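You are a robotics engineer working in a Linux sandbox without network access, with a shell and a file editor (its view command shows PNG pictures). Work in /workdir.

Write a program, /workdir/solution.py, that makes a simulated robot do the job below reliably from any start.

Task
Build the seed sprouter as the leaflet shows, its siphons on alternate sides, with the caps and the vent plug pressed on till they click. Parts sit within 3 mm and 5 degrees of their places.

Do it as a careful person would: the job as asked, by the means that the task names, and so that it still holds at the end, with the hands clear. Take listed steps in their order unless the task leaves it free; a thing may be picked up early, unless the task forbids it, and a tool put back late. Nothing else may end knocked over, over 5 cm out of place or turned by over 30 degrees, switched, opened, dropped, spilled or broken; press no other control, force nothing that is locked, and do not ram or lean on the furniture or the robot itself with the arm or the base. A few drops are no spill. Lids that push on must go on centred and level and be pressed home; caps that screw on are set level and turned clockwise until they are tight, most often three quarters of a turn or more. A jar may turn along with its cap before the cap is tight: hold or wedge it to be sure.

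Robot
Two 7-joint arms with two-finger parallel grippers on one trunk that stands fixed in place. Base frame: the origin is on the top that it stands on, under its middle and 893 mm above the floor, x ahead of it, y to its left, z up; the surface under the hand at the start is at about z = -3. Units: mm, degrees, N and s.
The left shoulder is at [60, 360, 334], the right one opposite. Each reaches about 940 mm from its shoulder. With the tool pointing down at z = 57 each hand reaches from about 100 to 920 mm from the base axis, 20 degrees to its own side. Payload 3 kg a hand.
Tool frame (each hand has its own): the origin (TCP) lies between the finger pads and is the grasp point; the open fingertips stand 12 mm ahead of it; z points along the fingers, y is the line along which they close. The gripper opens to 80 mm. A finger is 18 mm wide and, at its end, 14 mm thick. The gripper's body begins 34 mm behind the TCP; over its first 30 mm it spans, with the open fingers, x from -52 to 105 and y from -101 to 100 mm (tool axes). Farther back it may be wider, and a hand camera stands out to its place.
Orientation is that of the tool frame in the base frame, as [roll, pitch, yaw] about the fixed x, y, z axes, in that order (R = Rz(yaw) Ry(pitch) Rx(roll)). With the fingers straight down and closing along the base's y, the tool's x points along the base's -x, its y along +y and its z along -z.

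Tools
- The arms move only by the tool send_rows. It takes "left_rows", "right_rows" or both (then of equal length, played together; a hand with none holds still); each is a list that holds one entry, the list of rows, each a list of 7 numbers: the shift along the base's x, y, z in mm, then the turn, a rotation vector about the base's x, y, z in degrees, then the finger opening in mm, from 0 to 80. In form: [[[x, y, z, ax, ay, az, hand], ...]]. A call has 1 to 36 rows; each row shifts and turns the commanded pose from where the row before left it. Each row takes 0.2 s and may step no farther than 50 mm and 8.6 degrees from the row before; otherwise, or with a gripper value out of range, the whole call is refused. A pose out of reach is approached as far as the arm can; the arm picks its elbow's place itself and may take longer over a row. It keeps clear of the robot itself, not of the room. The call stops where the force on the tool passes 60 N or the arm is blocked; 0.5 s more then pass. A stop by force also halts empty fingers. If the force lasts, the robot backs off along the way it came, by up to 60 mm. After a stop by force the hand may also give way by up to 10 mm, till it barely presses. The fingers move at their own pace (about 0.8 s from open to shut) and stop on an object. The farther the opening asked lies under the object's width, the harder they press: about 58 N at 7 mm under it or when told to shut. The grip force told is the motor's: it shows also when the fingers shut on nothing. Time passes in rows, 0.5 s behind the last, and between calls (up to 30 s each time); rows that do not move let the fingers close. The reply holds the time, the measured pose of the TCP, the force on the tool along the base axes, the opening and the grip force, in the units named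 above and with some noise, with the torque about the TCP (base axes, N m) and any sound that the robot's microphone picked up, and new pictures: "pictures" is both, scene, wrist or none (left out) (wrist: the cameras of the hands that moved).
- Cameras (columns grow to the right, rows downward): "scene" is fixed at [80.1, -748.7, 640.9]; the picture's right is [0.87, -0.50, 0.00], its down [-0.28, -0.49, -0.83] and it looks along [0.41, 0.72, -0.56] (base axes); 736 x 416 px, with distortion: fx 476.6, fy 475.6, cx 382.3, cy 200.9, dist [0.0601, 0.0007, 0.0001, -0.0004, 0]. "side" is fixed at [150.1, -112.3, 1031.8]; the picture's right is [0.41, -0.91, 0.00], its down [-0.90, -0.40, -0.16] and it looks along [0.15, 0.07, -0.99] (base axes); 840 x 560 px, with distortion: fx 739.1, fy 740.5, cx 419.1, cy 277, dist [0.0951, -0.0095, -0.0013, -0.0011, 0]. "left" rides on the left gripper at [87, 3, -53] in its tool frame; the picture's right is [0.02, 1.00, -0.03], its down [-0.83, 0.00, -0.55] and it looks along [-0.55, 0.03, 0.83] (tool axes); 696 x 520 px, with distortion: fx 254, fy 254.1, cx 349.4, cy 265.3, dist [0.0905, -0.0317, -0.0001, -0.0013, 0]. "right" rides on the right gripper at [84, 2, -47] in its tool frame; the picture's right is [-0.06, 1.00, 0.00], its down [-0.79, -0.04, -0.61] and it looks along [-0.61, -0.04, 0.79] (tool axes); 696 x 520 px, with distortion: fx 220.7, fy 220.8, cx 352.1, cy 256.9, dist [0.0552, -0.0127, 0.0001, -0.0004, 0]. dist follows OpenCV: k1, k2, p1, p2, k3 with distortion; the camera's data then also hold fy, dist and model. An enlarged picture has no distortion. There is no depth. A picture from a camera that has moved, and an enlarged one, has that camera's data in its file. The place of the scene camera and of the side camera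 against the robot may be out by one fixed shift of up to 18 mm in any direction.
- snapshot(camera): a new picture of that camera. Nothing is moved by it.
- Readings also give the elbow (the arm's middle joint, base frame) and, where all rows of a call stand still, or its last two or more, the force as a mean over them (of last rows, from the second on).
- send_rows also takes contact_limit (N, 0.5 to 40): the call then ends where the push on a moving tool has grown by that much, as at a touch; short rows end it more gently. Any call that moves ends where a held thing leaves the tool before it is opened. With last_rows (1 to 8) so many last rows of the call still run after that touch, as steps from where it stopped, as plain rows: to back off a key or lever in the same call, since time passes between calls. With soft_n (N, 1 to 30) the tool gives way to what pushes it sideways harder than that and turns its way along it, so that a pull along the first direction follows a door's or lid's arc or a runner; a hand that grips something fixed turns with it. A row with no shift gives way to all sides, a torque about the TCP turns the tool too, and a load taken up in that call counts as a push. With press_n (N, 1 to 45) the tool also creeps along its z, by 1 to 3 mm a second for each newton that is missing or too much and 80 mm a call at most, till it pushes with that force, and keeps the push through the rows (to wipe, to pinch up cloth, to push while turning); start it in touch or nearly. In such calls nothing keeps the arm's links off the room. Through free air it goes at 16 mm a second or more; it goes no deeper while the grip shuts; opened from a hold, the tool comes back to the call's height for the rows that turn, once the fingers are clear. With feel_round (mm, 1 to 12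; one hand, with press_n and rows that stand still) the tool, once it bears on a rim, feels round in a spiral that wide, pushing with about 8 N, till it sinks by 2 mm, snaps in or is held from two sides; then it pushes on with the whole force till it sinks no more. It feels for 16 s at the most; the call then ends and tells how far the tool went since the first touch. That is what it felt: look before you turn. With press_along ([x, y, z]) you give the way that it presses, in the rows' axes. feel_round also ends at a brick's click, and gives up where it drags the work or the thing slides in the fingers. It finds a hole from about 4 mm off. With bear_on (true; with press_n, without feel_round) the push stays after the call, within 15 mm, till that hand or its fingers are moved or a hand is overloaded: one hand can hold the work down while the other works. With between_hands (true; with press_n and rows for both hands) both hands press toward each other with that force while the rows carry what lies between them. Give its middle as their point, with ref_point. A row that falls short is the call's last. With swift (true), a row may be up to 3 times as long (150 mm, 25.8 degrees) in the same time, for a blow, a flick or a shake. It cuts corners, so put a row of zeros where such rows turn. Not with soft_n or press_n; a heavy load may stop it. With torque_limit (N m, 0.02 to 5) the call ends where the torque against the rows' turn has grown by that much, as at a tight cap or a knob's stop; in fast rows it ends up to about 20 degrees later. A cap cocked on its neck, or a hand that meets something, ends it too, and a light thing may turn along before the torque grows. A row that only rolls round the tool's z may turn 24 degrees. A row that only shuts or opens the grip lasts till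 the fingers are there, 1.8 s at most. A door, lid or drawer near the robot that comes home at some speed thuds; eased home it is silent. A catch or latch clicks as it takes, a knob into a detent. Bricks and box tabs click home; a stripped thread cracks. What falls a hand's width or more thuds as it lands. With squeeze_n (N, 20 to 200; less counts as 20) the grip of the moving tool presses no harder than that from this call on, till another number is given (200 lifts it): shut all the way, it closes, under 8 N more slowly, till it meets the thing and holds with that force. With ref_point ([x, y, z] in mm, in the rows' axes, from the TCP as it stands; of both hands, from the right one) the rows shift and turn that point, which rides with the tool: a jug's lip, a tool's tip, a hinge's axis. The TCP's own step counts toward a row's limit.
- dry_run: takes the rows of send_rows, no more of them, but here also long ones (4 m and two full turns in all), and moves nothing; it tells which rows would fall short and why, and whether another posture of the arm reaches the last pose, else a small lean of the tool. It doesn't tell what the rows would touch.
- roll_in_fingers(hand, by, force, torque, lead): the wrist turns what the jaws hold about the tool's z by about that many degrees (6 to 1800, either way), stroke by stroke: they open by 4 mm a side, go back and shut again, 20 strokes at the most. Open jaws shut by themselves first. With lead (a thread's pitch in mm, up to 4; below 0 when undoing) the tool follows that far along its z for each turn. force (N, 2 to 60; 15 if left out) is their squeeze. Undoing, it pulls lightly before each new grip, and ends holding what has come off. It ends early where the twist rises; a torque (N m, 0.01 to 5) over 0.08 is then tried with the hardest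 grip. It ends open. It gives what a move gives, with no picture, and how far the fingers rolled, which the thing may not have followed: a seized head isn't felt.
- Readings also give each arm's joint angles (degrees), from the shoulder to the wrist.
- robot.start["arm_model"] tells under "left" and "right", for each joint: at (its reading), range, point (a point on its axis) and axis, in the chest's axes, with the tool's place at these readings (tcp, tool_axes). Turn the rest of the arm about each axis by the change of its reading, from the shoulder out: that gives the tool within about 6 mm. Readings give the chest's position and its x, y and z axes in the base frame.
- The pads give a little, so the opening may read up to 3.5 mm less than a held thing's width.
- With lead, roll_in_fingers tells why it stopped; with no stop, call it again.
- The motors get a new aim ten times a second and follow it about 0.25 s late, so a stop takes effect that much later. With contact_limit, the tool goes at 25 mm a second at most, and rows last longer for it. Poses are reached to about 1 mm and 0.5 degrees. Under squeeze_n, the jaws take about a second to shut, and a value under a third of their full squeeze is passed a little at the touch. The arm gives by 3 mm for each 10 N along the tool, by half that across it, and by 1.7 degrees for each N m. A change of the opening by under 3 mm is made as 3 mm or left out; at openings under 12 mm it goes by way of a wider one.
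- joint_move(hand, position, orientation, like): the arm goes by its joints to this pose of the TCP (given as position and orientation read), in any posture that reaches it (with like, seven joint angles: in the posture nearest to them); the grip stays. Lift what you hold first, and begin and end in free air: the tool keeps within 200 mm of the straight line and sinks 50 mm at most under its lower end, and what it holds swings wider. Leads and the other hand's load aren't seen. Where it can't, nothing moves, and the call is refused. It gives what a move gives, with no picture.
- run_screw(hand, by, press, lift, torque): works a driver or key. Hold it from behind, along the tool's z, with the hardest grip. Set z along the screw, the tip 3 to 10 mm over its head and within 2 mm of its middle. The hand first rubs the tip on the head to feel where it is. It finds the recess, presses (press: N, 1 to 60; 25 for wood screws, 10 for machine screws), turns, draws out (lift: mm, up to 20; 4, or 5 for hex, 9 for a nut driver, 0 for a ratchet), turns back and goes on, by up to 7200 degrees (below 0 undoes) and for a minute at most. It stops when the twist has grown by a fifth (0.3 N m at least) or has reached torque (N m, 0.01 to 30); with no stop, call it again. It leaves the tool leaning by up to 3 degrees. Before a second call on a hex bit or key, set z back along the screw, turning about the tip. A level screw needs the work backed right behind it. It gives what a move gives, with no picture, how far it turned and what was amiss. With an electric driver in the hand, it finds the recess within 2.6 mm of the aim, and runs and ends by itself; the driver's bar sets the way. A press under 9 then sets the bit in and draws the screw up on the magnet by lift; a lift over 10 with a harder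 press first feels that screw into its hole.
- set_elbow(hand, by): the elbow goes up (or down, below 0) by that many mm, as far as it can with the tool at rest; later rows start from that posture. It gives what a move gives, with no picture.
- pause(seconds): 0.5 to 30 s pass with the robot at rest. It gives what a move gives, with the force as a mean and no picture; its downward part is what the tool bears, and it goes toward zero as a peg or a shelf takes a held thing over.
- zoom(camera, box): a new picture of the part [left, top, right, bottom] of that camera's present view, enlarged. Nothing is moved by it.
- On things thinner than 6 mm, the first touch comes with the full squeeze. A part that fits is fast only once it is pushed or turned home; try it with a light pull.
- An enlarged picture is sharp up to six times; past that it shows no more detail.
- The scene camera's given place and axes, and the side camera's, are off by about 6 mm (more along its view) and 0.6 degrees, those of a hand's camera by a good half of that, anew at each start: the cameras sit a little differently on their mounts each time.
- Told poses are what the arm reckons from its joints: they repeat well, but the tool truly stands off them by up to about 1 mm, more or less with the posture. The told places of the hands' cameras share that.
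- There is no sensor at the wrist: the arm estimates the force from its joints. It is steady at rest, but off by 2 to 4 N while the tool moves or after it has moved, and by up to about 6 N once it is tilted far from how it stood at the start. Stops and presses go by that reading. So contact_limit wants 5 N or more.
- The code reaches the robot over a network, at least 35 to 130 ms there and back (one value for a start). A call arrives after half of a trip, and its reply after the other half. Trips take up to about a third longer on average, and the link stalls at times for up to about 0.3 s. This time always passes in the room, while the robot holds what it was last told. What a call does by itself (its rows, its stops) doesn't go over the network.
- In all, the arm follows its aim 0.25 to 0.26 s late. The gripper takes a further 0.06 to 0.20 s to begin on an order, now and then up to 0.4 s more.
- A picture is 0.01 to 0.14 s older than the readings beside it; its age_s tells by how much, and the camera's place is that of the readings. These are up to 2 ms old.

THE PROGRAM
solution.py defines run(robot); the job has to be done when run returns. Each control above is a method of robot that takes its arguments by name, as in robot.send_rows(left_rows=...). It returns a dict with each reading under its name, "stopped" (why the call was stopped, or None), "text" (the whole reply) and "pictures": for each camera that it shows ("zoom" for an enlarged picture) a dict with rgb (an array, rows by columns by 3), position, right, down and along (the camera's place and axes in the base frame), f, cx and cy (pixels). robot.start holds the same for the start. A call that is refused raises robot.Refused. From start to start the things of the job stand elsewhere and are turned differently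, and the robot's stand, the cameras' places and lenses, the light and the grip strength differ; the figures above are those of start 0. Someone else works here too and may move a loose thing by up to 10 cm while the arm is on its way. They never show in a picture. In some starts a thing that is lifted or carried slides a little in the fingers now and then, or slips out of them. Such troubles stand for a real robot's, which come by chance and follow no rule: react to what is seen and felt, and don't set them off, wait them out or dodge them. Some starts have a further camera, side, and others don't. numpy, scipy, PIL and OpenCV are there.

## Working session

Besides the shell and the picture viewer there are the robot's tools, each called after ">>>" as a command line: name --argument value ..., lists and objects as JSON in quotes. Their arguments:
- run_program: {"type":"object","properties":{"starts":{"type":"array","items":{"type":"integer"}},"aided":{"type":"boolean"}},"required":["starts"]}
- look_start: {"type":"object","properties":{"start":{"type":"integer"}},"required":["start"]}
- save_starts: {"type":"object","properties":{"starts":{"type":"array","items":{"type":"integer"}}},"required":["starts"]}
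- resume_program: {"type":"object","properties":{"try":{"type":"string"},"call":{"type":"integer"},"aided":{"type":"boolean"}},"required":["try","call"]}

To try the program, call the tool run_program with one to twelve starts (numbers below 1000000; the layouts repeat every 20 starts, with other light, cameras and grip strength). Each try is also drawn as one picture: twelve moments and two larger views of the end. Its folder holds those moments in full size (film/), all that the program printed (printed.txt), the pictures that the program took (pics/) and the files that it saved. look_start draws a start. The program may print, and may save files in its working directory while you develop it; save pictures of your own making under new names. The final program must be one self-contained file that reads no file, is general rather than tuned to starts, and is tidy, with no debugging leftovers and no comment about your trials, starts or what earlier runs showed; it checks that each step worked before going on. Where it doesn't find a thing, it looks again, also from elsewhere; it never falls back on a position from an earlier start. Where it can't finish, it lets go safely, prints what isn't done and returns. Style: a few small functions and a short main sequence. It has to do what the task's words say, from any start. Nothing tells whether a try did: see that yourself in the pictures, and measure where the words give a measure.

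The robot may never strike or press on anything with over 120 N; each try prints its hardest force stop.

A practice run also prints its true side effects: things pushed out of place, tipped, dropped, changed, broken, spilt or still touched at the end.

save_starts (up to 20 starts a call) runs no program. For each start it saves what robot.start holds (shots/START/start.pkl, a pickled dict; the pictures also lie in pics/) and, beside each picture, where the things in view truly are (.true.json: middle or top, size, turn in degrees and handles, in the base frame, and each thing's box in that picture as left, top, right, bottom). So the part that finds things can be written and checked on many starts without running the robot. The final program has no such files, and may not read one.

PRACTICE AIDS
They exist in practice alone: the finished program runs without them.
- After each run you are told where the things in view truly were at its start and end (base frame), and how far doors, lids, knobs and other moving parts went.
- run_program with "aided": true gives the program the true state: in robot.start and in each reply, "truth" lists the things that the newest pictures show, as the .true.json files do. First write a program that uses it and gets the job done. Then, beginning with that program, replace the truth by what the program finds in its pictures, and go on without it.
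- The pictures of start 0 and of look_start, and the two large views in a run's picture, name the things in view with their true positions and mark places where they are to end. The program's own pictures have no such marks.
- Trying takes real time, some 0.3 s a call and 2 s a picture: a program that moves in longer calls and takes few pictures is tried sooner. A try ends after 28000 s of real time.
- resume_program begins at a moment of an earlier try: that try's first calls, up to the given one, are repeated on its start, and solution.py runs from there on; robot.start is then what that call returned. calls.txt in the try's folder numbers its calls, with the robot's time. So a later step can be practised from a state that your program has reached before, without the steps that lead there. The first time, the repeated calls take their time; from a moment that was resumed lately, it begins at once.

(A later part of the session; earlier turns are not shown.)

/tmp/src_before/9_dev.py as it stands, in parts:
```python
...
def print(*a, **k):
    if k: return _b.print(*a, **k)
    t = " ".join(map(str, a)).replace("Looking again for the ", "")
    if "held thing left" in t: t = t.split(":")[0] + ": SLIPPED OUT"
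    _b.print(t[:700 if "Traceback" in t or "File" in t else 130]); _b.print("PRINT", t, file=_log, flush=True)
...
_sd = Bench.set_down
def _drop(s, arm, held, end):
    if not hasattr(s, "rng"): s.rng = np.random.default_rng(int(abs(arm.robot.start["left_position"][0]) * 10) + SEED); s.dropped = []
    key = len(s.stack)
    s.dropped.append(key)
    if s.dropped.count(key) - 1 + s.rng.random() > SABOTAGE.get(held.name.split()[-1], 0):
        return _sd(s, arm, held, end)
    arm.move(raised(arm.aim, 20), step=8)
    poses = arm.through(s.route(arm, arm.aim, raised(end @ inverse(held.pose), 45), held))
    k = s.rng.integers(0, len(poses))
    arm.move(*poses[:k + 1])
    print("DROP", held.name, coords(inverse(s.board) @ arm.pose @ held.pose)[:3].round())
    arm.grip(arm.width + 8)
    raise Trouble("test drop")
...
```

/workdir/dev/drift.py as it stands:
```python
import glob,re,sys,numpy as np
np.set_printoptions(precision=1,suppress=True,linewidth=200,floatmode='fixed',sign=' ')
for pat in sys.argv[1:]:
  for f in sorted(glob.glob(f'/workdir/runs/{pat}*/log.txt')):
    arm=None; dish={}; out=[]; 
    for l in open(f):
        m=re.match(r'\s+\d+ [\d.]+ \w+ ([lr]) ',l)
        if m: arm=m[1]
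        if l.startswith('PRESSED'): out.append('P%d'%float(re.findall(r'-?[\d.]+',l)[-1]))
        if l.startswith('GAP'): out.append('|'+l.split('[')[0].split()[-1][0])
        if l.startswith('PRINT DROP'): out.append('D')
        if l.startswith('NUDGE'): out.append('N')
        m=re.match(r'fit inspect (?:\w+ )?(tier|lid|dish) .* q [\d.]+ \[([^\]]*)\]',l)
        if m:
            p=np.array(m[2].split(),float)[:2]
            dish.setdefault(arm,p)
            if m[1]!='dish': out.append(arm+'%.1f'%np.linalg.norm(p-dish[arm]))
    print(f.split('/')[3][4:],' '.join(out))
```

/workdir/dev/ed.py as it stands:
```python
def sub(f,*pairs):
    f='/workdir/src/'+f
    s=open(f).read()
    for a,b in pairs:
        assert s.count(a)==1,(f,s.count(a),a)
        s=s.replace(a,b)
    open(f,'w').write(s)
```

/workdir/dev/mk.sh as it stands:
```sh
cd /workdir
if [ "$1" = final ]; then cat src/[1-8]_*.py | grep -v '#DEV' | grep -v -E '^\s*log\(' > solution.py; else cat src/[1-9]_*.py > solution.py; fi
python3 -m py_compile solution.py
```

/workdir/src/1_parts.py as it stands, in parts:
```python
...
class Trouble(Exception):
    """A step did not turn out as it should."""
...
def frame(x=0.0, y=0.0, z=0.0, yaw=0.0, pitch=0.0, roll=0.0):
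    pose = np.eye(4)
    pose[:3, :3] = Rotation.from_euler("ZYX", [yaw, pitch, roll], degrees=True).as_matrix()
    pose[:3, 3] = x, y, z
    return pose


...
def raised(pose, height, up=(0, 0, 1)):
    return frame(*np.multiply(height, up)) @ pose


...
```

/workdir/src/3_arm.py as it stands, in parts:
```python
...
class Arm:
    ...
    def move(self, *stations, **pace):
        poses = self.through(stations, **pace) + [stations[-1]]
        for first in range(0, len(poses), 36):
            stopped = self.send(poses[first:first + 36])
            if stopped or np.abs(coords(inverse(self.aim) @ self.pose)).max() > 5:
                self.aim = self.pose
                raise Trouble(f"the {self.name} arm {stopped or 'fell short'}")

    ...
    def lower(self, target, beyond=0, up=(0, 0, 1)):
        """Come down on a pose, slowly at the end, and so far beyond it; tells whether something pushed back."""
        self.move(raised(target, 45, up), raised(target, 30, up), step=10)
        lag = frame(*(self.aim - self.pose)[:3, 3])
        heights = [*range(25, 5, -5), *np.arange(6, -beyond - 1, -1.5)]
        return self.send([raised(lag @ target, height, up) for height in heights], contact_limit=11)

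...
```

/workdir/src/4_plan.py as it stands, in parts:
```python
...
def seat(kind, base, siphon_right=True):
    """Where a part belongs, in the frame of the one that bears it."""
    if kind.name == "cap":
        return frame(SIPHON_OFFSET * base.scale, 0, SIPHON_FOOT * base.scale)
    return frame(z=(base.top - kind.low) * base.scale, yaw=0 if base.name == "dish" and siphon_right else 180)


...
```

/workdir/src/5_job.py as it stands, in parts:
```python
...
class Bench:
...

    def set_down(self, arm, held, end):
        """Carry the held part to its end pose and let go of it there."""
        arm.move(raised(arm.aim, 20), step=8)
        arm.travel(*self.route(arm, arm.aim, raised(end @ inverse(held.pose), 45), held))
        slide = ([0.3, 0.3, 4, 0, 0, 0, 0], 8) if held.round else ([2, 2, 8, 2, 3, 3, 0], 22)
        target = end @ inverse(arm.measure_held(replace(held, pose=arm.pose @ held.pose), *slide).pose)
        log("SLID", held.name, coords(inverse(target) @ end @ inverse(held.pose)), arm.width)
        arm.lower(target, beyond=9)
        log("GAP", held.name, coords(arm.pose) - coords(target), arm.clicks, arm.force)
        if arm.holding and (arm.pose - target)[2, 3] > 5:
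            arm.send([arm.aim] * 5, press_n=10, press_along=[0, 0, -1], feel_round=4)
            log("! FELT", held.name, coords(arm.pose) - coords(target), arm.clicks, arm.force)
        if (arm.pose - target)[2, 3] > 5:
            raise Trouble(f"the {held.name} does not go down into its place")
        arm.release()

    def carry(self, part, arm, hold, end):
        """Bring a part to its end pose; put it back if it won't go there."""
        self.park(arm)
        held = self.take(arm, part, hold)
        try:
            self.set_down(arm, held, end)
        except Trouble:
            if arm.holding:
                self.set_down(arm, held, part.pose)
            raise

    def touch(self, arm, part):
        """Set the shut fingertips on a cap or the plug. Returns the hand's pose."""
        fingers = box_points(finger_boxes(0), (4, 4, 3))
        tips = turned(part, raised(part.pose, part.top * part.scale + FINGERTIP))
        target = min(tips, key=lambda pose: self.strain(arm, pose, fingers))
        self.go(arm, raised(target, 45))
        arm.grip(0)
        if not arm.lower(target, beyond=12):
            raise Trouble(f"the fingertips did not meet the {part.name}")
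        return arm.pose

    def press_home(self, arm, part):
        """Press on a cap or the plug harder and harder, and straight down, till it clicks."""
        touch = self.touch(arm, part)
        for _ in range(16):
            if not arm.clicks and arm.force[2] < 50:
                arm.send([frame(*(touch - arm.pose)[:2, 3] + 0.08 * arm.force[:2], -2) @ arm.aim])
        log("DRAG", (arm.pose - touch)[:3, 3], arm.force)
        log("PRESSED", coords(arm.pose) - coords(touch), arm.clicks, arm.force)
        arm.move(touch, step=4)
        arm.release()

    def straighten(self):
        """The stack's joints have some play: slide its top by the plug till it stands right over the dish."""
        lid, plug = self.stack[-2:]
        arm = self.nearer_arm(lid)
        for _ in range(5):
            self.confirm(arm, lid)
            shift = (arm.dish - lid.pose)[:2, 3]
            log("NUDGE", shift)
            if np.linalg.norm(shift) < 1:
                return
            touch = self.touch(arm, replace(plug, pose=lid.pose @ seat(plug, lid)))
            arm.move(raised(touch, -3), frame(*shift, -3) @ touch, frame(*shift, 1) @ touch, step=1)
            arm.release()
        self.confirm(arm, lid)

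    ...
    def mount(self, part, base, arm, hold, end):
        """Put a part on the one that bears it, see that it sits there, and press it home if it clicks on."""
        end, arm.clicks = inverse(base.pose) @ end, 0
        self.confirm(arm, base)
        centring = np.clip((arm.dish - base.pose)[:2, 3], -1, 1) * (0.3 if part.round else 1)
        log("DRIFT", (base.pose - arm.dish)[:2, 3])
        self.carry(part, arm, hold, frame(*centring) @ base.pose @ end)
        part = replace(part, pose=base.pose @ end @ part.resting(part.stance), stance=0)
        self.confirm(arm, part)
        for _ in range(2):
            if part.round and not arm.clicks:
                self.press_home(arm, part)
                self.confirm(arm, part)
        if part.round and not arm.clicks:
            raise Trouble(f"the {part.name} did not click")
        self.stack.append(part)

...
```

```bash
cd /workdir && mkdir -p bak/src042 && cp src/*.py bak/src042/ && python3 - <<'E'
import sys
sys.path.insert(0,'dev')
from ed import sub
sub('5_job.py',
("def set_down(self, arm, held, end):","def set_down(self, arm, held, end, beyond=9):"),
("arm.lower(target, beyond=9)","arm.lower(target, beyond)"),
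("def carry(self, part, arm, hold, end):","def carry(self, part, arm, hold, end, beyond=9):"),
("            self.set_down(arm, held, end)\n","            self.set_down(arm, held, end, beyond)\n"),
("frame(*centring) @ base.pose @ end)","frame(*centring) @ base.pose @ end, beyond=0 if part.round else 9)"),
('''    def touch(self, arm, part):
        """Set the shut fingertips on a cap or the plug. Returns the hand's pose."""''',
'''    def touch(self, arm, part, beyond=0):
        """Set the shut fingertips on a cap or the plug; tells whether it pushed back."""'''),
('''        if not arm.lower(target, beyond=12):
            raise Trouble(f"the fingertips did not meet the {part.name}")
        return arm.pose
''','''        return arm.lower(target, beyond)
'''),
('''        touch = self.touch(arm, part)
        for _ in range(16):''','''        self.touch(arm, part)
        start, touch = arm.aim, arm.pose
        for _ in range(18):'''),
("arm.move(touch, step=4)","arm.move(start, step=4)"),
('''            touch = self.touch(arm, replace(plug, pose=lid.pose @ seat(plug, lid)))
            arm.move(raised(touch, -3), frame(*shift, -3) @ touch, frame(*shift, 1) @ touch, step=1)
''','''            if not self.touch(arm, replace(plug, pose=lid.pose @ seat(plug, lid)), beyond=12):
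                raise Trouble("the fingertips did not meet the plug")
            arm.move(raised(arm.aim, -3), frame(*shift, -3) @ arm.aim, frame(*shift, 1) @ arm.aim, step=1)
'''))
sub('9_dev.py',("def _drop(s, arm, held, end):","def _drop(s, arm, held, end, beyond=9):"),("return _sd(s, arm, held, end)","return _sd(s, arm, held, end, beyond)"))
E
sh dev/mk.sh; sed -n '/def set_down/,/def move_aside/p' src/5_job.py
```

```text
    def set_down(self, arm, held, end, beyond=9):
        """Carry the held part to its end pose and let go of it there."""
        arm.move(raised(arm.aim, 20), step=8)
        arm.travel(*self.route(arm, arm.aim, raised(end @ inverse(held.pose), 45), held))
        slide = ([0.3, 0.3, 4, 0, 0, 0, 0], 8) if held.round else ([2, 2, 8, 2, 3, 3, 0], 22)
        target = end @ inverse(arm.measure_held(replace(held, pose=arm.pose @ held.pose), *slide).pose)
        log("SLID", held.name, coords(inverse(target) @ end @ inverse(held.pose)), arm.width)
        arm.lower(target, beyond)
        log("GAP", held.name, coords(arm.pose) - coords(target), arm.clicks, arm.force)
        if arm.holding and (arm.pose - target)[2, 3] > 5:
            arm.send([arm.aim] * 5, press_n=10, press_along=[0, 0, -1], feel_round=4)
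            log("! FELT", held.name, coords(arm.pose) - coords(target), arm.clicks, arm.force)
        if (arm.pose - target)[2, 3] > 5:
            raise Trouble(f"the {held.name} does not go down into its place")
        arm.release()

    def carry(self, part, arm, hold, end, beyond=9):
        """Bring a part to its end pose; put it back if it won't go there."""
        self.park(arm)
        held = self.take(arm, part, hold)
        try:
            self.set_down(arm, held, end, beyond)
        except Trouble:
            if arm.holding:
                self.set_down(arm, held, part.pose)
            raise

    def touch(self, arm, part, beyond=0):
        """Set the shut fingertips on a cap or the plug; tells whether it pushed back."""
        fingers = box_points(finger_boxes(0), (4, 4, 3))
        tips = turned(part, raised(part.pose, part.top * part.scale + FINGERTIP))
        target = min(tips, key=lambda pose: self.strain(arm, pose, fingers))
        self.go(arm, raised(target, 45))
        arm.grip(0)
        return arm.lower(target, beyond)

    def press_home(self, arm, part):
        """Press on a cap or the plug harder and harder, and straight down, till it clicks."""
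        self.touch(arm, part)
        start, touch = arm.aim, arm.pose
        for _ in range(18):
            if not arm.clicks and arm.force[2] < 50:
                arm.send([frame(*(touch - arm.pose)[:2, 3] + 0.08 * arm.force[:2], -2) @ arm.aim])
        log("DRAG", (arm.pose - touch)[:3, 3], arm.force)
        log("PRESSED", coords(arm.pose) - coords(touch), arm.clicks, arm.force)
        arm.move(start, step=4)
        arm.release()

    def straighten(self):
        """The stack's joints have some play: slide its top by the plug till it stands right over the dish."""
        lid, plug = self.stack[-2:]
        arm = self.nearer_arm(lid)
        for _ in range(5):
            self.confirm(arm, lid)
            shift = (arm.dish - lid.pose)[:2, 3]
            log("NUDGE", shift)
            if np.linalg.norm(shift) < 1:
                return
            if not self.touch(arm, replace(plug, pose=lid.pose @ seat(plug, lid)), beyond=12):
                raise Trouble("the fingertips did not meet the plug")
            arm.move(raised(arm.aim, -3), frame(*shift, -3) @ arm.aim, frame(*shift, 1) @ arm.aim, step=1)
            arm.release()
        self.confirm(arm, lid)

    def move_aside(self, part, ends):
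```

>>> run_program --starts '[41010,52016,30112,129,2021,30104,30113,128,130,2015,30109,30111]'

```text
start 41010: the program ran to its end; ended at 690 s after 401 calls; force stops 0; side effects: none; picture: runs/043_start41010/film.png
truly, at the start (base frame, mm): sprouting tier middle [358.0, 66.0, 17.0], turned 95.0 degrees; sprouting tier middle [359.0, 233.0, 17.0], turned 101.0 degrees; sprouting tier middle [374.0, -381.0, 17.0], turned 127.0 degrees; sprouter lid middle [377.0, -212.0, 12.0], turned 100.0 degrees; siphon cap middle [230.0, 137.0, 8.0], turned 36.0 degrees; siphon cap middle [251.0, 54.0, 8.0], turned 134.0 degrees; siphon cap middle [254.0, -235.0, 8.0], turned -55.0 degrees; vent plug middle [256.0, -372.0, 12.0], turned -88.0 degrees; sprouter leaflet middle [593.0, -43.0, 114.0], turned -85.0 degrees; drip dish middle [347.0, -66.0, 24.0], turned -88.0 degrees
truly, at the end (base frame, mm): sprouting tier middle [347.0, -66.0, 60.0], turned -87.0 degrees; sprouting tier middle [347.0, -66.0, 89.0], turned 93.0 degrees; sprouting tier middle [348.0, -66.0, 119.0], turned -87.0 degrees; sprouter lid middle [348.0, -66.0, 144.0], turned -87.0 degrees; siphon cap middle [348.0, -92.0, 60.0], turned 53.0 degrees; siphon cap middle [346.0, -40.0, 90.0], turned 114.0 degrees; siphon cap middle [349.0, -92.0, 120.0], turned -15.0 degrees; vent plug middle [348.0, -66.0, 160.0], turned -7.0 degrees; misting bottle trigger middle [253.0, 489.0, 175.0], turned to -0.0 degrees (shut 0.0, open 20.0); misting bottle middle [223.0, 493.0, 105.0], turned 172.0 degrees
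truly, parts that move: misting bottle trigger turns from 0 (shut) to 20 (open) degrees: -0 at the start, -0 to -0 on the way, -0 at the end
lid: the lid is no longer where it was
The sprouter is built.

start 52016: the program ran to its end; ended at 816 s after 462 calls; force stops 0; side effects: none; picture: runs/043_start52016/film.png
truly, at the start (base frame, mm): sprouting tier middle [373.0, -229.0, 21.0], turned -101.0 degrees; sprouting tier middle [368.0, 60.0, 21.0], turned 84.0 degrees; sprouting tier middle [367.0, 188.0, 21.0], turned 88.0 degrees; sprouter lid middle [364.0, -377.0, 16.0], turned -13.0 degrees; siphon cap middle [240.0, 121.0, 11.0], turned -80.0 degrees; siphon cap middle [251.0, 52.0, 11.0], turned -13.0 degrees; siphon cap middle [261.0, -238.0, 11.0], turned -77.0 degrees; vent plug middle [222.0, -370.0, 13.0], turned 48.0 degrees; sprouter leaflet middle [575.0, -155.0, 125.0], turned -93.0 degrees; drip dish middle [345.0, -90.0, 27.0], turned -90.0 degrees; sprouter kit board middle [316.0, -89.0, 4.0], turned -90.0 degrees
truly, at the end (base frame, mm): sprouting tier middle [346.0, -90.0, 63.0], turned -91.0 degrees; sprouting tier middle [347.0, -89.0, 92.0], turned 89.0 degrees; sprouting tier middle [346.0, -89.0, 121.0], turned -91.0 degrees; sprouter lid middle [346.0, -90.0, 146.0], turned -1.0 degrees; siphon cap middle [346.0, -115.0, 63.0], turned -1.0 degrees; siphon cap middle [347.0, -64.0, 92.0], turned 6.0 degrees; siphon cap middle [346.0, -115.0, 122.0], turned -24.0 degrees; vent plug middle [346.0, -90.0, 161.0], turned 118.0 degrees; misting bottle trigger middle [279.0, 469.0, 179.0], turned to -0.0 degrees (shut 0.0, open 20.0); misting bottle middle [250.0, 475.0, 109.0], turned 170.0 degrees
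truly, parts that move: misting bottle trigger turns from 0 (shut) to 20 (open) degrees: -0 at the start, -0 to -0 on the way, -0 at the end
plug: SLIPPED OUT
plug: the plug does not go down into its place
The sprouter is built.

start 30112: the program ran to its end; ended at 694 s after 421 calls; force stops 0; side effects: none; picture: runs/043_start30112/film.png
truly, at the start (base frame, mm): sprouting tier middle [374.0, 200.0, 19.0], turned 79.0 degrees; sprouting tier middle [303.0, -79.0, 19.0], turned 66.0 degrees; sprouting tier middle [391.0, 351.0, 19.0], turned -103.0 degrees; sprouter lid middle [248.0, -241.0, 14.0], turned -172.0 degrees; siphon cap middle [268.0, 274.0, 9.0], turned -90.0 degrees; siphon cap middle [250.0, 226.0, 9.0], turned -99.0 degrees; siphon cap middle [184.0, -79.0, 9.0], turned 96.0 degrees; vent plug middle [168.0, -182.0, 12.0], turned -29.0 degrees; misting bottle trigger middle [366.0, 628.0, 177.0], turned to -0.0 degrees (shut 0.0, open 20.0); misting bottle middle [338.0, 639.0, 107.0], turned 158.0 degrees; sprouter leaflet middle [527.0, -89.0, 124.0], turned -100.0 degrees; drip dish middle [317.0, 67.0, 25.0], turned -102.0 degrees; sprouter kit board middle [288.0, 74.0, 2.0], turned -102.0 degrees; seed cloth middle [202.0, 812.0, 1.0], its own corners [[86.0, 954.0, -10.0], [42.0, 751.0, -5.0], [324.0, 683.0, -7.0], [361.0, 858.0, -3.0]], 59% lying open
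truly, at the end (base frame, mm): sprouting tier middle [318.0, 67.0, 61.0], turned -101.0 degrees; sprouting tier middle [318.0, 67.0, 90.0], turned 80.0 degrees; sprouting tier middle [317.0, 67.0, 120.0], turned -100.0 degrees; sprouter lid middle [317.0, 67.0, 145.0], turned 170.0 degrees; siphon cap middle [313.0, 42.0, 62.0], turned -169.0 degrees; siphon cap middle [322.0, 92.0, 91.0], turned -77.0 degrees; siphon cap middle [313.0, 42.0, 121.0], turned 179.0 degrees; vent plug middle [317.0, 67.0, 160.0], turned -6.0 degrees; misting bottle trigger middle [366.0, 628.0, 177.0], turned to -0.0 degrees (shut 0.0, open 20.0); misting bottle middle [338.0, 639.0, 107.0], turned 158.0 degrees
truly, parts that move: misting bottle trigger turns from 0 (shut) to 20 (open) degrees: -0 at the start, -0 to -0 on the way, -0 at the end
purple tier: the purple tier is no longer where it was
The sprouter is built.

start 129: the program ran to its end; ended at 646 s after 372 calls; force stops 0; side effects: none; picture: runs/043_start129/film.png
truly, at the start (base frame, mm): sprouting tier middle [416.0, 33.0, 20.0], turned 75.0 degrees; sprouting tier middle [357.0, -276.0, 20.0], turned -3.0 degrees; sprouting tier middle [439.0, 182.0, 20.0], turned 63.0 degrees; sprouter lid middle [297.0, -421.0, 15.0], turned 71.0 degrees; siphon cap middle [299.0, 97.0, 10.0], turned 87.0 degrees; siphon cap middle [289.0, 30.0, 10.0], turned -69.0 degrees; siphon cap middle [213.0, -245.0, 10.0], turned 7.0 degrees; vent plug middle [191.0, -369.0, 13.0], turned -99.0 degrees; sprouter leaflet middle [564.0, -220.0, 120.0], turned -100.0 degrees; misting bottle trigger middle [390.0, 448.0, 178.0], turned to -0.0 degrees (shut 0.0, open 20.0); drip dish middle [359.0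, -114.0, 26.0], turned -100.0 degrees; sprouter kit board middle [329.0, -109.0, 3.0], turned -100.0 degrees; misting bottle middle [362.0, 458.0, 108.0], turned 160.0 degrees
truly, at the end (base frame, mm): sprouting tier middle [359.0, -114.0, 63.0], turned -100.0 degrees; sprouting tier middle [359.0, -114.0, 93.0], turned 79.0 degrees; sprouting tier middle [359.0, -113.0, 123.0], turned -101.0 degrees; sprouter lid middle [359.0, -114.0, 147.0], turned 169.0 degrees; siphon cap middle [355.0, -139.0, 63.0], turned 88.0 degrees; siphon cap middle [364.0, -88.0, 93.0], turned -68.0 degrees; siphon cap middle [354.0, -139.0, 123.0], turned 67.0 degrees; vent plug middle [359.0, -114.0, 163.0], turned 0.0 degrees; misting bottle trigger middle [390.0, 448.0, 178.0], turned to -0.0 degrees (shut 0.0, open 20.0); misting bottle middle [362.0, 458.0, 108.0], turned 160.0 degrees; sprouter leaflet middle [564.0, -220.0, 120.0], turned -100.0 degrees
truly, parts that move: misting bottle trigger turns from 0 (shut) to 20 (open) degrees: -0 at the start, -0 to -0 on the way, -0 at the end
The sprouter is built.

start 2021: the program ran to its end; ended at 828 s after 463 calls; force stops 0; side effects: none; picture: runs/043_start2021/film.png
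truly, at the start (base frame, mm): sprouting tier middle [411.0, 169.0, 17.0], turned -82.0 degrees; sprouting tier middle [431.0, 329.0, 17.0], turned 73.0 degrees; sprouting tier middle [368.0, -132.0, 17.0], turned 86.0 degrees; sprouter lid middle [345.0, -268.0, 12.0], turned 178.0 degrees; siphon cap middle [304.0, 231.0, 7.0], turned 39.0 degrees; siphon cap middle [293.0, 187.0, 7.0], turned 126.0 degrees; siphon cap middle [227.0, -118.0, 7.0], turned 8.0 degrees; vent plug middle [211.0, -251.0, 11.0], turned -99.0 degrees; misting bottle trigger middle [383.0, 592.0, 175.0], turned to -0.0 degrees (shut 0.0, open 20.0); sprouter leaflet middle [594.0, 19.0, 119.0], turned -98.0 degrees; misting bottle middle [355.0, 602.0, 105.0], turned 161.0 degrees
truly, at the end (base frame, mm): sprouting tier middle [364.0, 30.0, 59.0], turned -99.0 degrees; sprouting tier middle [363.0, 30.0, 89.0], turned 81.0 degrees; sprouting tier middle [364.0, 29.0, 119.0], turned -99.0 degrees; sprouter lid middle [363.0, 30.0, 143.0], turned -99.0 degrees; siphon cap middle [360.0, 5.0, 60.0], turned 39.0 degrees; siphon cap middle [367.0, 55.0, 90.0], turned 67.0 degrees; siphon cap middle [360.0, 4.0, 119.0], turned 8.0 degrees; vent plug middle [363.0, 30.0, 159.0], turned -61.0 degrees; misting bottle middle [355.0, 602.0, 105.0], turned 161.0 degrees
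truly, parts that move: misting bottle trigger turns from 0 (shut) to 20 (open) degrees: -0 at the start, -0 to -0 on the way, -0 at the end
lid: SLIPPED OUT
! ASIDE lid 0 [ -1.   1. 132.   1.  -0.   0.] [-120.  -95.    0.    0.    0.    0.]
The sprouter is built.

start 30104: the program ran to its end; ended at 658 s after 385 calls; force stops 0; side effects: none; picture: runs/043_start30104/film.png
truly, at the start (base frame, mm): sprouting tier middle [404.0, 180.0, 23.0], turned 90.0 degrees; sprouting tier middle [360.0, -135.0, 23.0], turned -80.0 degrees; sprouting tier middle [431.0, 321.0, 23.0], turned -90.0 degrees; sprouter lid middle [325.0, -285.0, 18.0], turned -102.0 degrees; siphon cap middle [286.0, 225.0, 13.0], turned -23.0 degrees; siphon cap middle [287.0, 168.0, 13.0], turned -132.0 degrees; siphon cap middle [243.0, -119.0, 13.0], turned -86.0 degrees; vent plug middle [207.0, -254.0, 17.0], turned -99.0 degrees; misting bottle trigger middle [371.0, 591.0, 181.0], turned to -0.0 degrees (shut 0.0, open 20.0); sprouter leaflet middle [579.0, 13.0, 127.0], turned -99.0 degrees; misting bottle middle [342.0, 601.0, 111.0], turned 161.0 degrees; drip dish middle [356.0, 29.0, 29.0], turned -99.0 degrees; sprouter kit board middle [327.0, 33.0, 6.0], turned -99.0 degrees
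truly, at the end (base frame, mm): sprouting tier middle [356.0, 29.0, 65.0], turned -99.0 degrees; sprouting tier middle [356.0, 28.0, 95.0], turned 81.0 degrees; sprouting tier middle [356.0, 28.0, 125.0], turned -100.0 degrees; sprouter lid middle [356.0, 28.0, 149.0], turned -99.0 degrees; siphon cap middle [352.0, 3.0, 66.0], turned -4.0 degrees; siphon cap middle [361.0, 54.0, 96.0], turned -133.0 degrees; siphon cap middle [352.0, 3.0, 125.0], turned -108.0 degrees; vent plug middle [356.0, 28.0, 165.0], turned -50.0 degrees; misting bottle trigger middle [371.0, 591.0, 181.0], turned to -0.0 degrees (shut 0.0, open 20.0); misting bottle middle [342.0, 601.0, 111.0], turned 161.0 degrees
truly, parts that move: misting bottle trigger turns from 0 (shut) to 20 (open) degrees: -0 at the start, -0 to -0 on the way, -0 at the end
orange tier: the orange tier is no longer where it was
The sprouter is built.

start 30113: the program ran to its end; ended at 708 s after 419 calls; force stops 0; side effects: none; picture: runs/043_start30113/film.png
truly, at the start (base frame, mm): sprouting tier middle [333.0, 255.0, 19.0], turned 103.0 degrees; sprouting tier middle [413.0, -338.0, 19.0], turned 62.0 degrees; sprouting tier middle [352.0, 113.0, 19.0], turned 110.0 degrees; sprouter lid middle [375.0, -199.0, 14.0], turned 97.0 degrees; siphon cap middle [210.0, 150.0, 9.0], turned -58.0 degrees; siphon cap middle [229.0, 76.0, 9.0], turned 119.0 degrees; siphon cap middle [251.0, -220.0, 9.0], turned 121.0 degrees; vent plug middle [257.0, -369.0, 12.0], turned -170.0 degrees; sprouter leaflet middle [551.0, 54.0, 119.0], turned -83.0 degrees; drip dish middle [341.0, -45.0, 25.0], turned -83.0 degrees; sprouter kit board middle [312.0, -49.0, 2.0], turned -83.0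 degrees
truly, at the end (base frame, mm): sprouting tier middle [342.0, -46.0, 61.0], turned -83.0 degrees; sprouting tier middle [342.0, -46.0, 90.0], turned 97.0 degrees; sprouting tier middle [342.0, -46.0, 120.0], turned -83.0 degrees; sprouter lid middle [341.0, -46.0, 144.0], turned 97.0 degrees; siphon cap middle [345.0, -71.0, 62.0], turned -178.0 degrees; siphon cap middle [339.0, -21.0, 91.0], turned 37.0 degrees; siphon cap middle [345.0, -71.0, 120.0], turned 161.0 degrees; vent plug middle [341.0, -46.0, 160.0], turned -89.0 degrees; misting bottle middle [173.0, 501.0, 107.0], turned 177.0 degrees
truly, parts that move: misting bottle trigger turns from 0 (shut) to 20 (open) degrees: -0 at the start, -0 to -0 on the way, -0 at the end
orange tier: the orange tier is no longer where it was
The sprouter is built.

start 128: the program ran to its end; ended at 632 s after 368 calls; force stops 0; side effects: none; picture: runs/043_start128/film.png
truly, at the start (base frame, mm): sprouting tier middle [353.0, 198.0, 19.0], turned 0.0 degrees; sprouting tier middle [333.0, -257.0, 19.0], turned 86.0 degrees; sprouting tier middle [338.0, 48.0, 19.0], turned 87.0 degrees; sprouter lid middle [309.0, -395.0, 14.0], turned -108.0 degrees; siphon cap middle [225.0, 104.0, 10.0], turned -69.0 degrees; siphon cap middle [232.0, 39.0, 10.0], turned -21.0 degrees; siphon cap middle [189.0, -262.0, 10.0], turned -164.0 degrees; vent plug middle [183.0, -381.0, 12.0], turned -162.0 degrees; sprouter leaflet middle [549.0, -191.0, 122.0], turned -92.0 degrees; drip dish middle [316.0, -107.0, 26.0], turned -93.0 degrees; misting bottle trigger middle [271.0, 453.0, 178.0], turned to -0.0 degrees (shut 0.0, open 20.0); sprouter kit board middle [286.0, -106.0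, 3.0], turned -93.0 degrees; misting bottle middle [242.0, 460.0, 108.0], turned 167.0 degrees
truly, at the end (base frame, mm): sprouting tier middle [317.0, -108.0, 61.0], turned -93.0 degrees; sprouting tier middle [316.0, -108.0, 91.0], turned 87.0 degrees; sprouting tier middle [316.0, -107.0, 120.0], turned -93.0 degrees; sprouter lid middle [317.0, -107.0, 144.0], turned -3.0 degrees; siphon cap middle [316.0, -133.0, 62.0], turned 10.0 degrees; siphon cap middle [317.0, -83.0, 91.0], turned -81.0 degrees; siphon cap middle [315.0, -133.0, 120.0], turned -101.0 degrees; vent plug middle [317.0, -107.0, 160.0], turned -63.0 degrees; misting bottle trigger middle [271.0, 453.0, 178.0], turned to -0.0 degrees (shut 0.0, open 20.0); misting bottle middle [242.0, 460.0, 108.0], turned 167.0 degrees; sprouter leaflet middle [549.0, -191.0, 122.0], turned -92.0 degrees
truly, parts that move: misting bottle trigger turns from 0 (shut) to 20 (open) degrees: -0 at the start, -0 to -0 on the way, -0 at the end
The sprouter is built.

start 130: the program ran to its end; ended at 632 s after 377 calls; force stops 0; side effects: none; picture: runs/043_start130/film.png
truly, at the start (base frame, mm): sprouting tier middle [358.0, 66.0, 17.0], turned 95.0 degrees; sprouting tier middle [359.0, 233.0, 17.0], turned 101.0 degrees; sprouting tier middle [374.0, -381.0, 17.0], turned 127.0 degrees; sprouter lid middle [377.0, -212.0, 12.0], turned 100.0 degrees; siphon cap middle [230.0, 137.0, 8.0], turned 36.0 degrees; siphon cap middle [251.0, 54.0, 8.0], turned 134.0 degrees; siphon cap middle [254.0, -235.0, 8.0], turned -55.0 degrees; vent plug middle [256.0, -372.0, 12.0], turned -88.0 degrees; sprouter leaflet middle [593.0, -43.0, 114.0], turned -85.0 degrees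; drip dish middle [347.0, -66.0, 24.0], turned -88.0 degrees; sprouter kit board middle [318.0, -67.0, 0.0], turned -88.0 degrees
truly, at the end (base frame, mm): sprouting tier middle [348.0, -67.0, 60.0], turned -88.0 degrees; sprouting tier middle [348.0, -67.0, 89.0], turned 92.0 degrees; sprouting tier middle [348.0, -67.0, 119.0], turned -88.0 degrees; sprouter lid middle [348.0, -66.0, 144.0], turned 92.0 degrees; siphon cap middle [349.0, -93.0, 60.0], turned 56.0 degrees; siphon cap middle [347.0, -41.0, 90.0], turned 114.0 degrees; siphon cap middle [349.0, -92.0, 120.0], turned -5.0 degrees; vent plug middle [348.0, -66.0, 160.0], turned -24.0 degrees; misting bottle trigger middle [253.0, 489.0, 175.0], turned to -0.0 degrees (shut 0.0, open 20.0); misting bottle middle [223.0, 493.0, 105.0], turned 172.0 degrees
truly, parts that move: misting bottle trigger turns from 0 (shut) to 20 (open) degrees: -0 at the start, -0 to -0 on the way, -0 at the end
The sprouter is built.

start 2015: the program ran to its end; ended at 677 s after 391 calls; force stops 0; side effects: none; picture: runs/043_start2015/film.png
truly, at the start (base frame, mm): sprouting tier middle [358.0, 128.0, 24.0], turned -27.0 degrees; sprouting tier middle [418.0, -351.0, 24.0], turned 174.0 degrees; sprouting tier middle [325.0, 276.0, 24.0], turned 93.0 degrees; sprouter lid middle [420.0, -179.0, 19.0], turned -17.0 degrees; siphon cap middle [249.0, 144.0, 14.0], turned -35.0 degrees; siphon cap middle [245.0, 99.0, 14.0], turned -28.0 degrees; siphon cap middle [313.0, -193.0, 14.0], turned -5.0 degrees; vent plug middle [312.0, -349.0, 19.0], turned -81.0 degrees; sprouter leaflet middle [608.0, -39.0, 126.0], turned -85.0 degrees; drip dish middle [368.0, -32.0, 30.0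], turned -81.0 degrees; sprouter kit board middle [338.0, -37.0, 7.0], turned -81.0 degrees; misting bottle middle [180.0, 509.0, 112.0], turned 179.0 degrees
truly, at the end (base frame, mm): sprouting tier middle [369.0, -32.0, 67.0], turned -81.0 degrees; sprouting tier middle [368.0, -32.0, 97.0], turned 99.0 degrees; sprouting tier middle [368.0, -31.0, 127.0], turned -81.0 degrees; sprouter lid middle [368.0, -32.0, 152.0], turned -81.0 degrees; siphon cap middle [373.0, -58.0, 67.0], turned -42.0 degrees; siphon cap middle [364.0, -6.0, 97.0], turned -9.0 degrees; siphon cap middle [372.0, -57.0, 127.0], turned 54.0 degrees; vent plug middle [368.0, -32.0, 167.0], turned -61.0 degrees; misting bottle middle [180.0, 509.0, 112.0], turned 179.0 degrees
The sprouter is built.

start 30109: the program ran to its end; ended at 632 s after 363 calls; force stops 0; side effects: none; picture: runs/043_start30109/film.png
truly, at the start (base frame, mm): sprouting tier middle [416.0, 33.0, 20.0], turned 75.0 degrees; sprouting tier middle [357.0, -276.0, 20.0], turned -3.0 degrees; sprouting tier middle [439.0, 182.0, 20.0], turned 63.0 degrees; sprouter lid middle [297.0, -421.0, 15.0], turned 71.0 degrees; siphon cap middle [299.0, 97.0, 10.0], turned 87.0 degrees; siphon cap middle [289.0, 30.0, 10.0], turned -69.0 degrees; siphon cap middle [213.0, -245.0, 10.0], turned 7.0 degrees; vent plug middle [191.0, -369.0, 13.0], turned -99.0 degrees; sprouter leaflet middle [564.0, -220.0, 120.0], turned -100.0 degrees; misting bottle middle [362.0, 458.0, 108.0], turned 160.0 degrees; drip dish middle [359.0, -114.0, 26.0], turned -100.0 degrees; sprouter kit board middle [329.0, -109.0, 3.0], turned -100.0 degrees
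truly, at the end (base frame, mm): sprouting tier middle [358.0, -114.0, 63.0], turned -100.0 degrees; sprouting tier middle [358.0, -115.0, 92.0], turned 80.0 degrees; sprouting tier middle [359.0, -115.0, 122.0], turned -100.0 degrees; sprouter lid middle [359.0, -114.0, 147.0], turned 170.0 degrees; siphon cap middle [354.0, -140.0, 63.0], turned 92.0 degrees; siphon cap middle [363.0, -90.0, 93.0], turned -67.0 degrees; siphon cap middle [354.0, -140.0, 123.0], turned 67.0 degrees; vent plug middle [359.0, -114.0, 163.0], turned 2.0 degrees; misting bottle middle [362.0, 458.0, 108.0], turned 160.0 degrees; sprouter leaflet middle [564.0, -220.0, 120.0], turned -100.0 degrees
truly, parts that move: misting bottle trigger turns from 0 (shut) to 20 (open) degrees: -0 at the start, -0 to -0 on the way, -0 at the end
The sprouter is built.

start 30111: the program ran to its end; ended at 728 s after 420 calls; force stops 0; side effects: none; picture: runs/043_start30111/film.png
truly, at the start (base frame, mm): sprouting tier middle [334.0, 101.0, 19.0], turned 95.0 degrees; sprouting tier middle [375.0, -197.0, 19.0], turned 83.0 degrees; sprouting tier middle [319.0, 252.0, 19.0], turned 84.0 degrees; sprouter lid middle [371.0, -364.0, 14.0], turned 90.0 degrees; siphon cap middle [208.0, 144.0, 10.0], turned 8.0 degrees; siphon cap middle [211.0, 71.0, 10.0], turned -151.0 degrees; siphon cap middle [221.0, -229.0, 10.0], turned 110.0 degrees; vent plug middle [267.0, -369.0, 14.0], turned -83.0 degrees; sprouter leaflet middle [565.0, -61.0, 117.0], turned -87.0 degrees; misting bottle trigger middle [197.0, 485.0, 177.0], turned to -0.0 degrees (shut 0.0, open 20.0); misting bottle middle [167.0, 487.0, 108.0], turned 177.0 degrees; drip dish middle [334.0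, -61.0, 26.0], turned -83.0 degrees
truly, at the end (base frame, mm): sprouting tier middle [334.0, -61.0, 61.0], turned -83.0 degrees; sprouting tier middle [333.0, -60.0, 91.0], turned 97.0 degrees; sprouting tier middle [333.0, -61.0, 120.0], turned -83.0 degrees; sprouter lid middle [333.0, -61.0, 144.0], turned -172.0 degrees; siphon cap middle [337.0, -86.0, 62.0], turned 22.0 degrees; siphon cap middle [330.0, -35.0, 91.0], turned 118.0 degrees; siphon cap middle [337.0, -86.0, 121.0], turned 159.0 degrees; vent plug middle [333.0, -61.0, 160.0], turned -22.0 degrees; misting bottle trigger middle [197.0, 485.0, 177.0], turned to -0.0 degrees (shut 0.0, open 20.0); misting bottle middle [167.0, 487.0, 108.0], turned 177.0 degrees
truly, parts that move: misting bottle trigger turns from 0 (shut) to 20 (open) degrees: -0 at the start, -0 to -0 on the way, -0 at the end
lid: the lid is no longer where it was
The sprouter is built.
```

```bash
cd /workdir && python3 - <<'E'
import glob,re,numpy as np
for f in sorted(glob.glob('runs/043_*/log.txt')):
    out=[]
    for l in open(f):
        w=l.split()
        if w and w[0]=='GAP' and w[1] in('cap','plug'):
            v=[float(x) for x in re.findall(r'-?\d+\.?\d*',l)]
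            out.append(f"| {w[1][0]} gap{v[2]:.1f} c{int(v[6])} f{v[-1]:.0f}")
        if w and w[0]=='PRESSED':
            v=[float(x) for x in re.findall(r'-?\d+\.?\d*',l)]
            out.append(f"dz{v[2]:.1f} F{v[-1]:.0f}")
    print(f[5:19],*out)
E
python3 dev/drift.py 043 | tail -14; grep -n -A200 'PRINT plug: SLIPPED' runs/043_start52016/log.txt | grep -E 'PLAN|SLID|GAP|FELT|PRINT|fallen|measure_held|refind|stopped|RESULT' | cut -c1-260
```

```text
043_start128/l | c gap0.9 c0 f4 dz-1.5 F29 | c gap0.8 c0 f5 dz-1.4 F20 | c gap1.0 c0 f1 dz-1.6 F20 | p gap1.6 c0 f8 dz-1.3 F11
043_start129/l | c gap0.8 c0 f3 dz-2.4 F10 | c gap0.6 c0 f2 dz-2.0 F15 | c gap1.0 c0 f3 dz-1.2 F11 | p gap1.7 c0 f9 dz-1.3 F16
043_start130/l | c gap0.9 c0 f4 dz-1.4 F18 | c gap0.6 c0 f5 dz-1.4 F15 | c gap1.2 c0 f4 dz-0.8 F9 | p gap2.2 c0 f6 dz-1.4 F23
043_start2015/ | c gap1.0 c0 f5 dz-1.4 F12 | c gap1.6 c0 f4 dz-1.5 F10 | c gap1.5 c0 f4 dz-1.3 F12 | p gap2.1 c0 f4 dz-1.0 F10
043_start2021/ | c gap1.5 c0 f4 dz-1.4 F10 | c gap1.4 c0 f2 dz-1.2 F11 | c gap1.2 c0 f4 dz-1.1 F14 | p gap2.4 c0 f5 dz-1.5 F18
043_start30104 | c gap1.4 c0 f4 dz-1.6 F9 | c gap0.8 c1 f3 | c gap1.6 c0 f2 dz-1.2 F2 | p gap2.1 c0 f7 dz-1.3 F18
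043_start30109 | c gap0.9 c0 f7 dz-1.7 F12 | c gap1.1 c0 f4 dz-1.8 F14 | c gap0.8 c0 f4 dz-1.3 F10 | p gap1.1 c0 f7 dz-1.6 F36
043_start30111 | c gap1.3 c0 f2 dz-1.3 F34 | c gap1.4 c0 f4 dz-1.8 F42 | c gap1.6 c0 f2 dz-1.5 F40 | p gap2.7 c0 f7 dz-1.6 F37
043_start30112 | c gap1.1 c0 f4 dz-1.7 F14 | c gap2.6 c0 f7 dz-1.3 F13 | c gap1.7 c0 f2 dz-1.4 F11 | p gap2.2 c0 f7 dz-1.4 F24
043_start30113 | c gap0.9 c0 f2 dz-1.5 F8 | c gap1.0 c0 f6 dz-1.4 F14 | c gap1.3 c0 f5 dz-0.4 F12 | p gap1.6 c0 f4 dz-1.5 F40
043_start41010 | c gap1.3 c0 f6 dz-1.5 F23 | c gap1.8 c0 f5 dz-1.6 F15 | c gap1.9 c0 f4 dz-1.4 F14 | p gap1.4 c1 f3
043_start52016 | c gap1.4 c0 f2 dz-1.2 F13 | c gap1.2 c0 f1 dz-1.3 F16 | c gap0.8 c0 f4 dz-1.3 F15 | p gap13.2 c0 f2 | p gap2.1 c0 f5 dz-1.8 F23
start128 |t l0.7 r0.7 |c P28 l0.6 |t l1.0 r1.2 |c P19 r1.6 |t r1.3 l1.5 |c P20 r0.4 |l r0.5 r0.3 |p P11 r0.9 N
start129 |t r0.7 r0.5 |c P9 r1.0 |t r0.3 l0.7 |c P14 l0.6 |t l0.5 l0.4 |c P11 r0.5 |l r1.3 r1.3 |p P15 r1.1 N r0.6 N
start130 |t l0.6 r0.4 |c P18 r1.1 |t r0.8 l0.9 |c P14 r0.9 |t r1.9 l1.8 |c P9 r1.0 |l r0.8 l1.0 |p P23 r0.7 N
start2015 |t l0.9 r1.0 |c P11 l0.9 |t l1.3 r2.0 |c P9 l1.4 |t l0.6 l0.4 |c P12 r1.2 |l r0.8 l0.7 |p P9 r1.3 N r1.1 N r1.1 N r0.4 N
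start2021 |t l1.1 r0.8 |c P10 l0.8 |t l0.3 r0.2 |c P10 r0.3 |t r0.4 l0.5 |c P14 l0.8 |l l1.0 |l l0.6 l0.6 |p P17 l1.3 N l0.3 N
start30104 |t l1.4 r1.4 |c P8 r0.9 r1.2 |t r0.3 l0.1 |c l0.7 |t l0.7 l0.8 |c P2 l0.8 |l l0.5 l0.4 |p P18 l0.8 N
start30109 |t r0.5 r0.6 |c P12 r0.7 |t r1.3 l1.4 |c P14 l0.8 |t l1.1 l0.9 |c P10 r1.9 |l r0.4 r0.6 |p P36 r0.7 N
start30111 |t r0.7 r1.1 |c P33 r0.8 |t r0.2 r0.3 |c P42 r0.6 |t r0.3 l0.6 |c P40 r0.6 r0.7 |l r0.7 l0.7 |p P36 r0.9 N
start30112 |t l1.9 r2.1 |c P14 r2.3 |t r0.8 r0.9 |c P12 l0.5 r0.4 |t r0.8 l0.6 |c P11 l1.1 |l l0.9 l0.9 |p P23 l2.1 N l0.4 N
start30113 |t r0.5 r0.6 |c P8 r0.9 r1.0 |t r0.3 r0.4 |c P13 r0.6 |t r1.0 l1.0 |c P11 r1.5 |l r1.1 l1.0 |p P40 r1.3 N r0.4 N
start41010 |t l1.0 r1.2 |c P23 r0.5 |t r0.9 l1.0 |c P14 r1.2 |t r0.9 l0.5 |c P13 r1.5 l1.2 |l l0.2 l0.2 |p r2.8 N r0.6 N
start52016 |t l1.1 r1.1 |c P12 l0.5 |t l1.3 r1.3 |c P15 l1.0 |t l1.2 l1.1 |c P15 r1.0 |l r0.5 l0.7 l0.6 |p r2.5 |p P23 r2.1 N r0.4 N
405:PRINT plug: SLIPPED OUT
418-fit fallen plug [347, 349] score 0.89 q 0.9 0 [ 256.79 -288.21    1.95  -90.39    0.     -0.  ] d [-0.07 -0.03 -0.82 -0.    0.   -0.  ]
423-PLAN plug left [  0.     0.    23.79 -36.     0.     0.  ]
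427-RESULT lid left [-0.09 -0.06 -0.34  0.03 -0.17  0.33] 0.96
435-fit refind plug [362] score 0.9 q 0.97 [ 258.36 -287.85    1.95  -90.39    0.     -0.  ] d [-0.37  1.56  0.   -0.   -0.    0.  ] 107.41
439-fit refind plug [362, 366] score 0.97 q 0.93 [ 258.39 -287.69    2.05  -90.39    0.     -0.  ] d [-0.16  0.03  0.1  -0.    0.   -0.  ] 107.41
441-fit measure_held plug [368] score 0.93 q 0.84 [ 258.57 -287.69    2.07  -90.39   -0.01   -0.02] d [-0.    0.18  0.03 -0.   -0.01 -0.02] 107.41
446-fit measure_held plug [371] score 0.93 q 0.84 [345.68 -86.74 195.44 -60.39   0.02   0.25] d [ 0.03  0.06  0.03  0.    0.   -0.  ] 107.41
449-SLID plug [-0.02  0.09  0.04  0.   -0.   -0.  ] 22.0
451-   373 655.4 send_ l {'contact_limit': 11} [346.4, -87.8, 185.8] F [0.2, 0.3, 1.8] w 0.0 q [ 22  11  34 130 -10  40 -31] {'stopped': 'row 5 (left hand): the held thing left the tool; the commanded pose is now the measured one'}
452-GAP plug [ 0.51  1.04 13.18 -0.06  0.16  0.19] 0 [0.2 0.3 1.8]
453-PRINT plug: the plug does not go down into its place
476-fit fallen plug [399, 401] score 0.73 q 0.9 0 [347.7  -88.62 150.79  -0.33   0.     0.  ] d [-3.02  2.57  8.33 -0.    0.    0.  ]
482-PLAN plug right [ 0.    0.   23.79 90.    0.    0.  ]
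486-RESULT lid right [ 1.59 -0.09 -0.16 -0.25  0.19  0.18] 0.98
493-fit refind plug [414] score 0.9 q 0.97 [347.67 -88.8  150.79  -0.33   0.     0.  ] d [-0.03 -0.17 -0.    0.    0.    0.  ] 107.41
497-fit refind plug [414, 418] score 0.97 q 0.95 [347.73 -88.97 151.18  -0.33   0.    -0.  ] d [ 0.06 -0.18  0.39 -0.   -0.   -0.  ] 107.41
499-fit measure_held plug [420] score 0.95 q 0.97 [347.42 -89.13 151.07  -0.33  -0.01  -0.03] d [-0.31 -0.15 -0.11  0.   -0.01 -0.03] 107.41
504-fit measure_held plug [423] score 0.95 q 0.81 [346.03 -89.9  194.62  -0.83   0.5   -0.03] d [ 0.07  0.02  0.05  0.    0.   -0.  ] 107.41
507-SLID plug [ 0.05 -0.12  0.03  0.    0.    0.  ] 22.0
510-GAP plug [ 0.28  0.12  2.11 -0.25 -0.07  0.4 ] 0 [-0.4 -0.7  5.1]
517-RESULT plug right [-0.51 -0.07  1.61  0.   -0.    0.  ] 0.98
534-RESULT plug right [-0.14  0.31 -0.53  0.   -0.    0.  ] 0.98
537-RESULT lid right [-0.67  0.26  0.2  -0.15 -0.15  0.37] 0.98
543-   452 796.0 send_ r {'contact_limit': 11} [347.4, -87.7, 184.4] F [0.9, -0.6, 2.3] w 0.0 q [  36  -10    7  156    1   35 -136] {'stopped': 'contact'}
550-RESULT lid right [-1.85 -1.61  0.26  0.03 -0.2   0.1 ] 0.98
552-PRINT The sprouter is built.
```

```bash
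cd /workdir && mkdir -p bak/src043 && cp src/*.py bak/src043/ && sh dev/mk.sh final; grep -n -i -E 'log\(|#DEV|sabot|trial|open\(|imwrite|truth' solution.py; awk 'length>120' solution.py; diff bak/solution_final_candidate.py solution.py | grep -c '^[<>]'; cp solution.py bak/solution_final_candidate.py; md5sum solution.py
```

```text
30
1e8cd16ad154c223d9d6b4f1e8391855  solution.py
```

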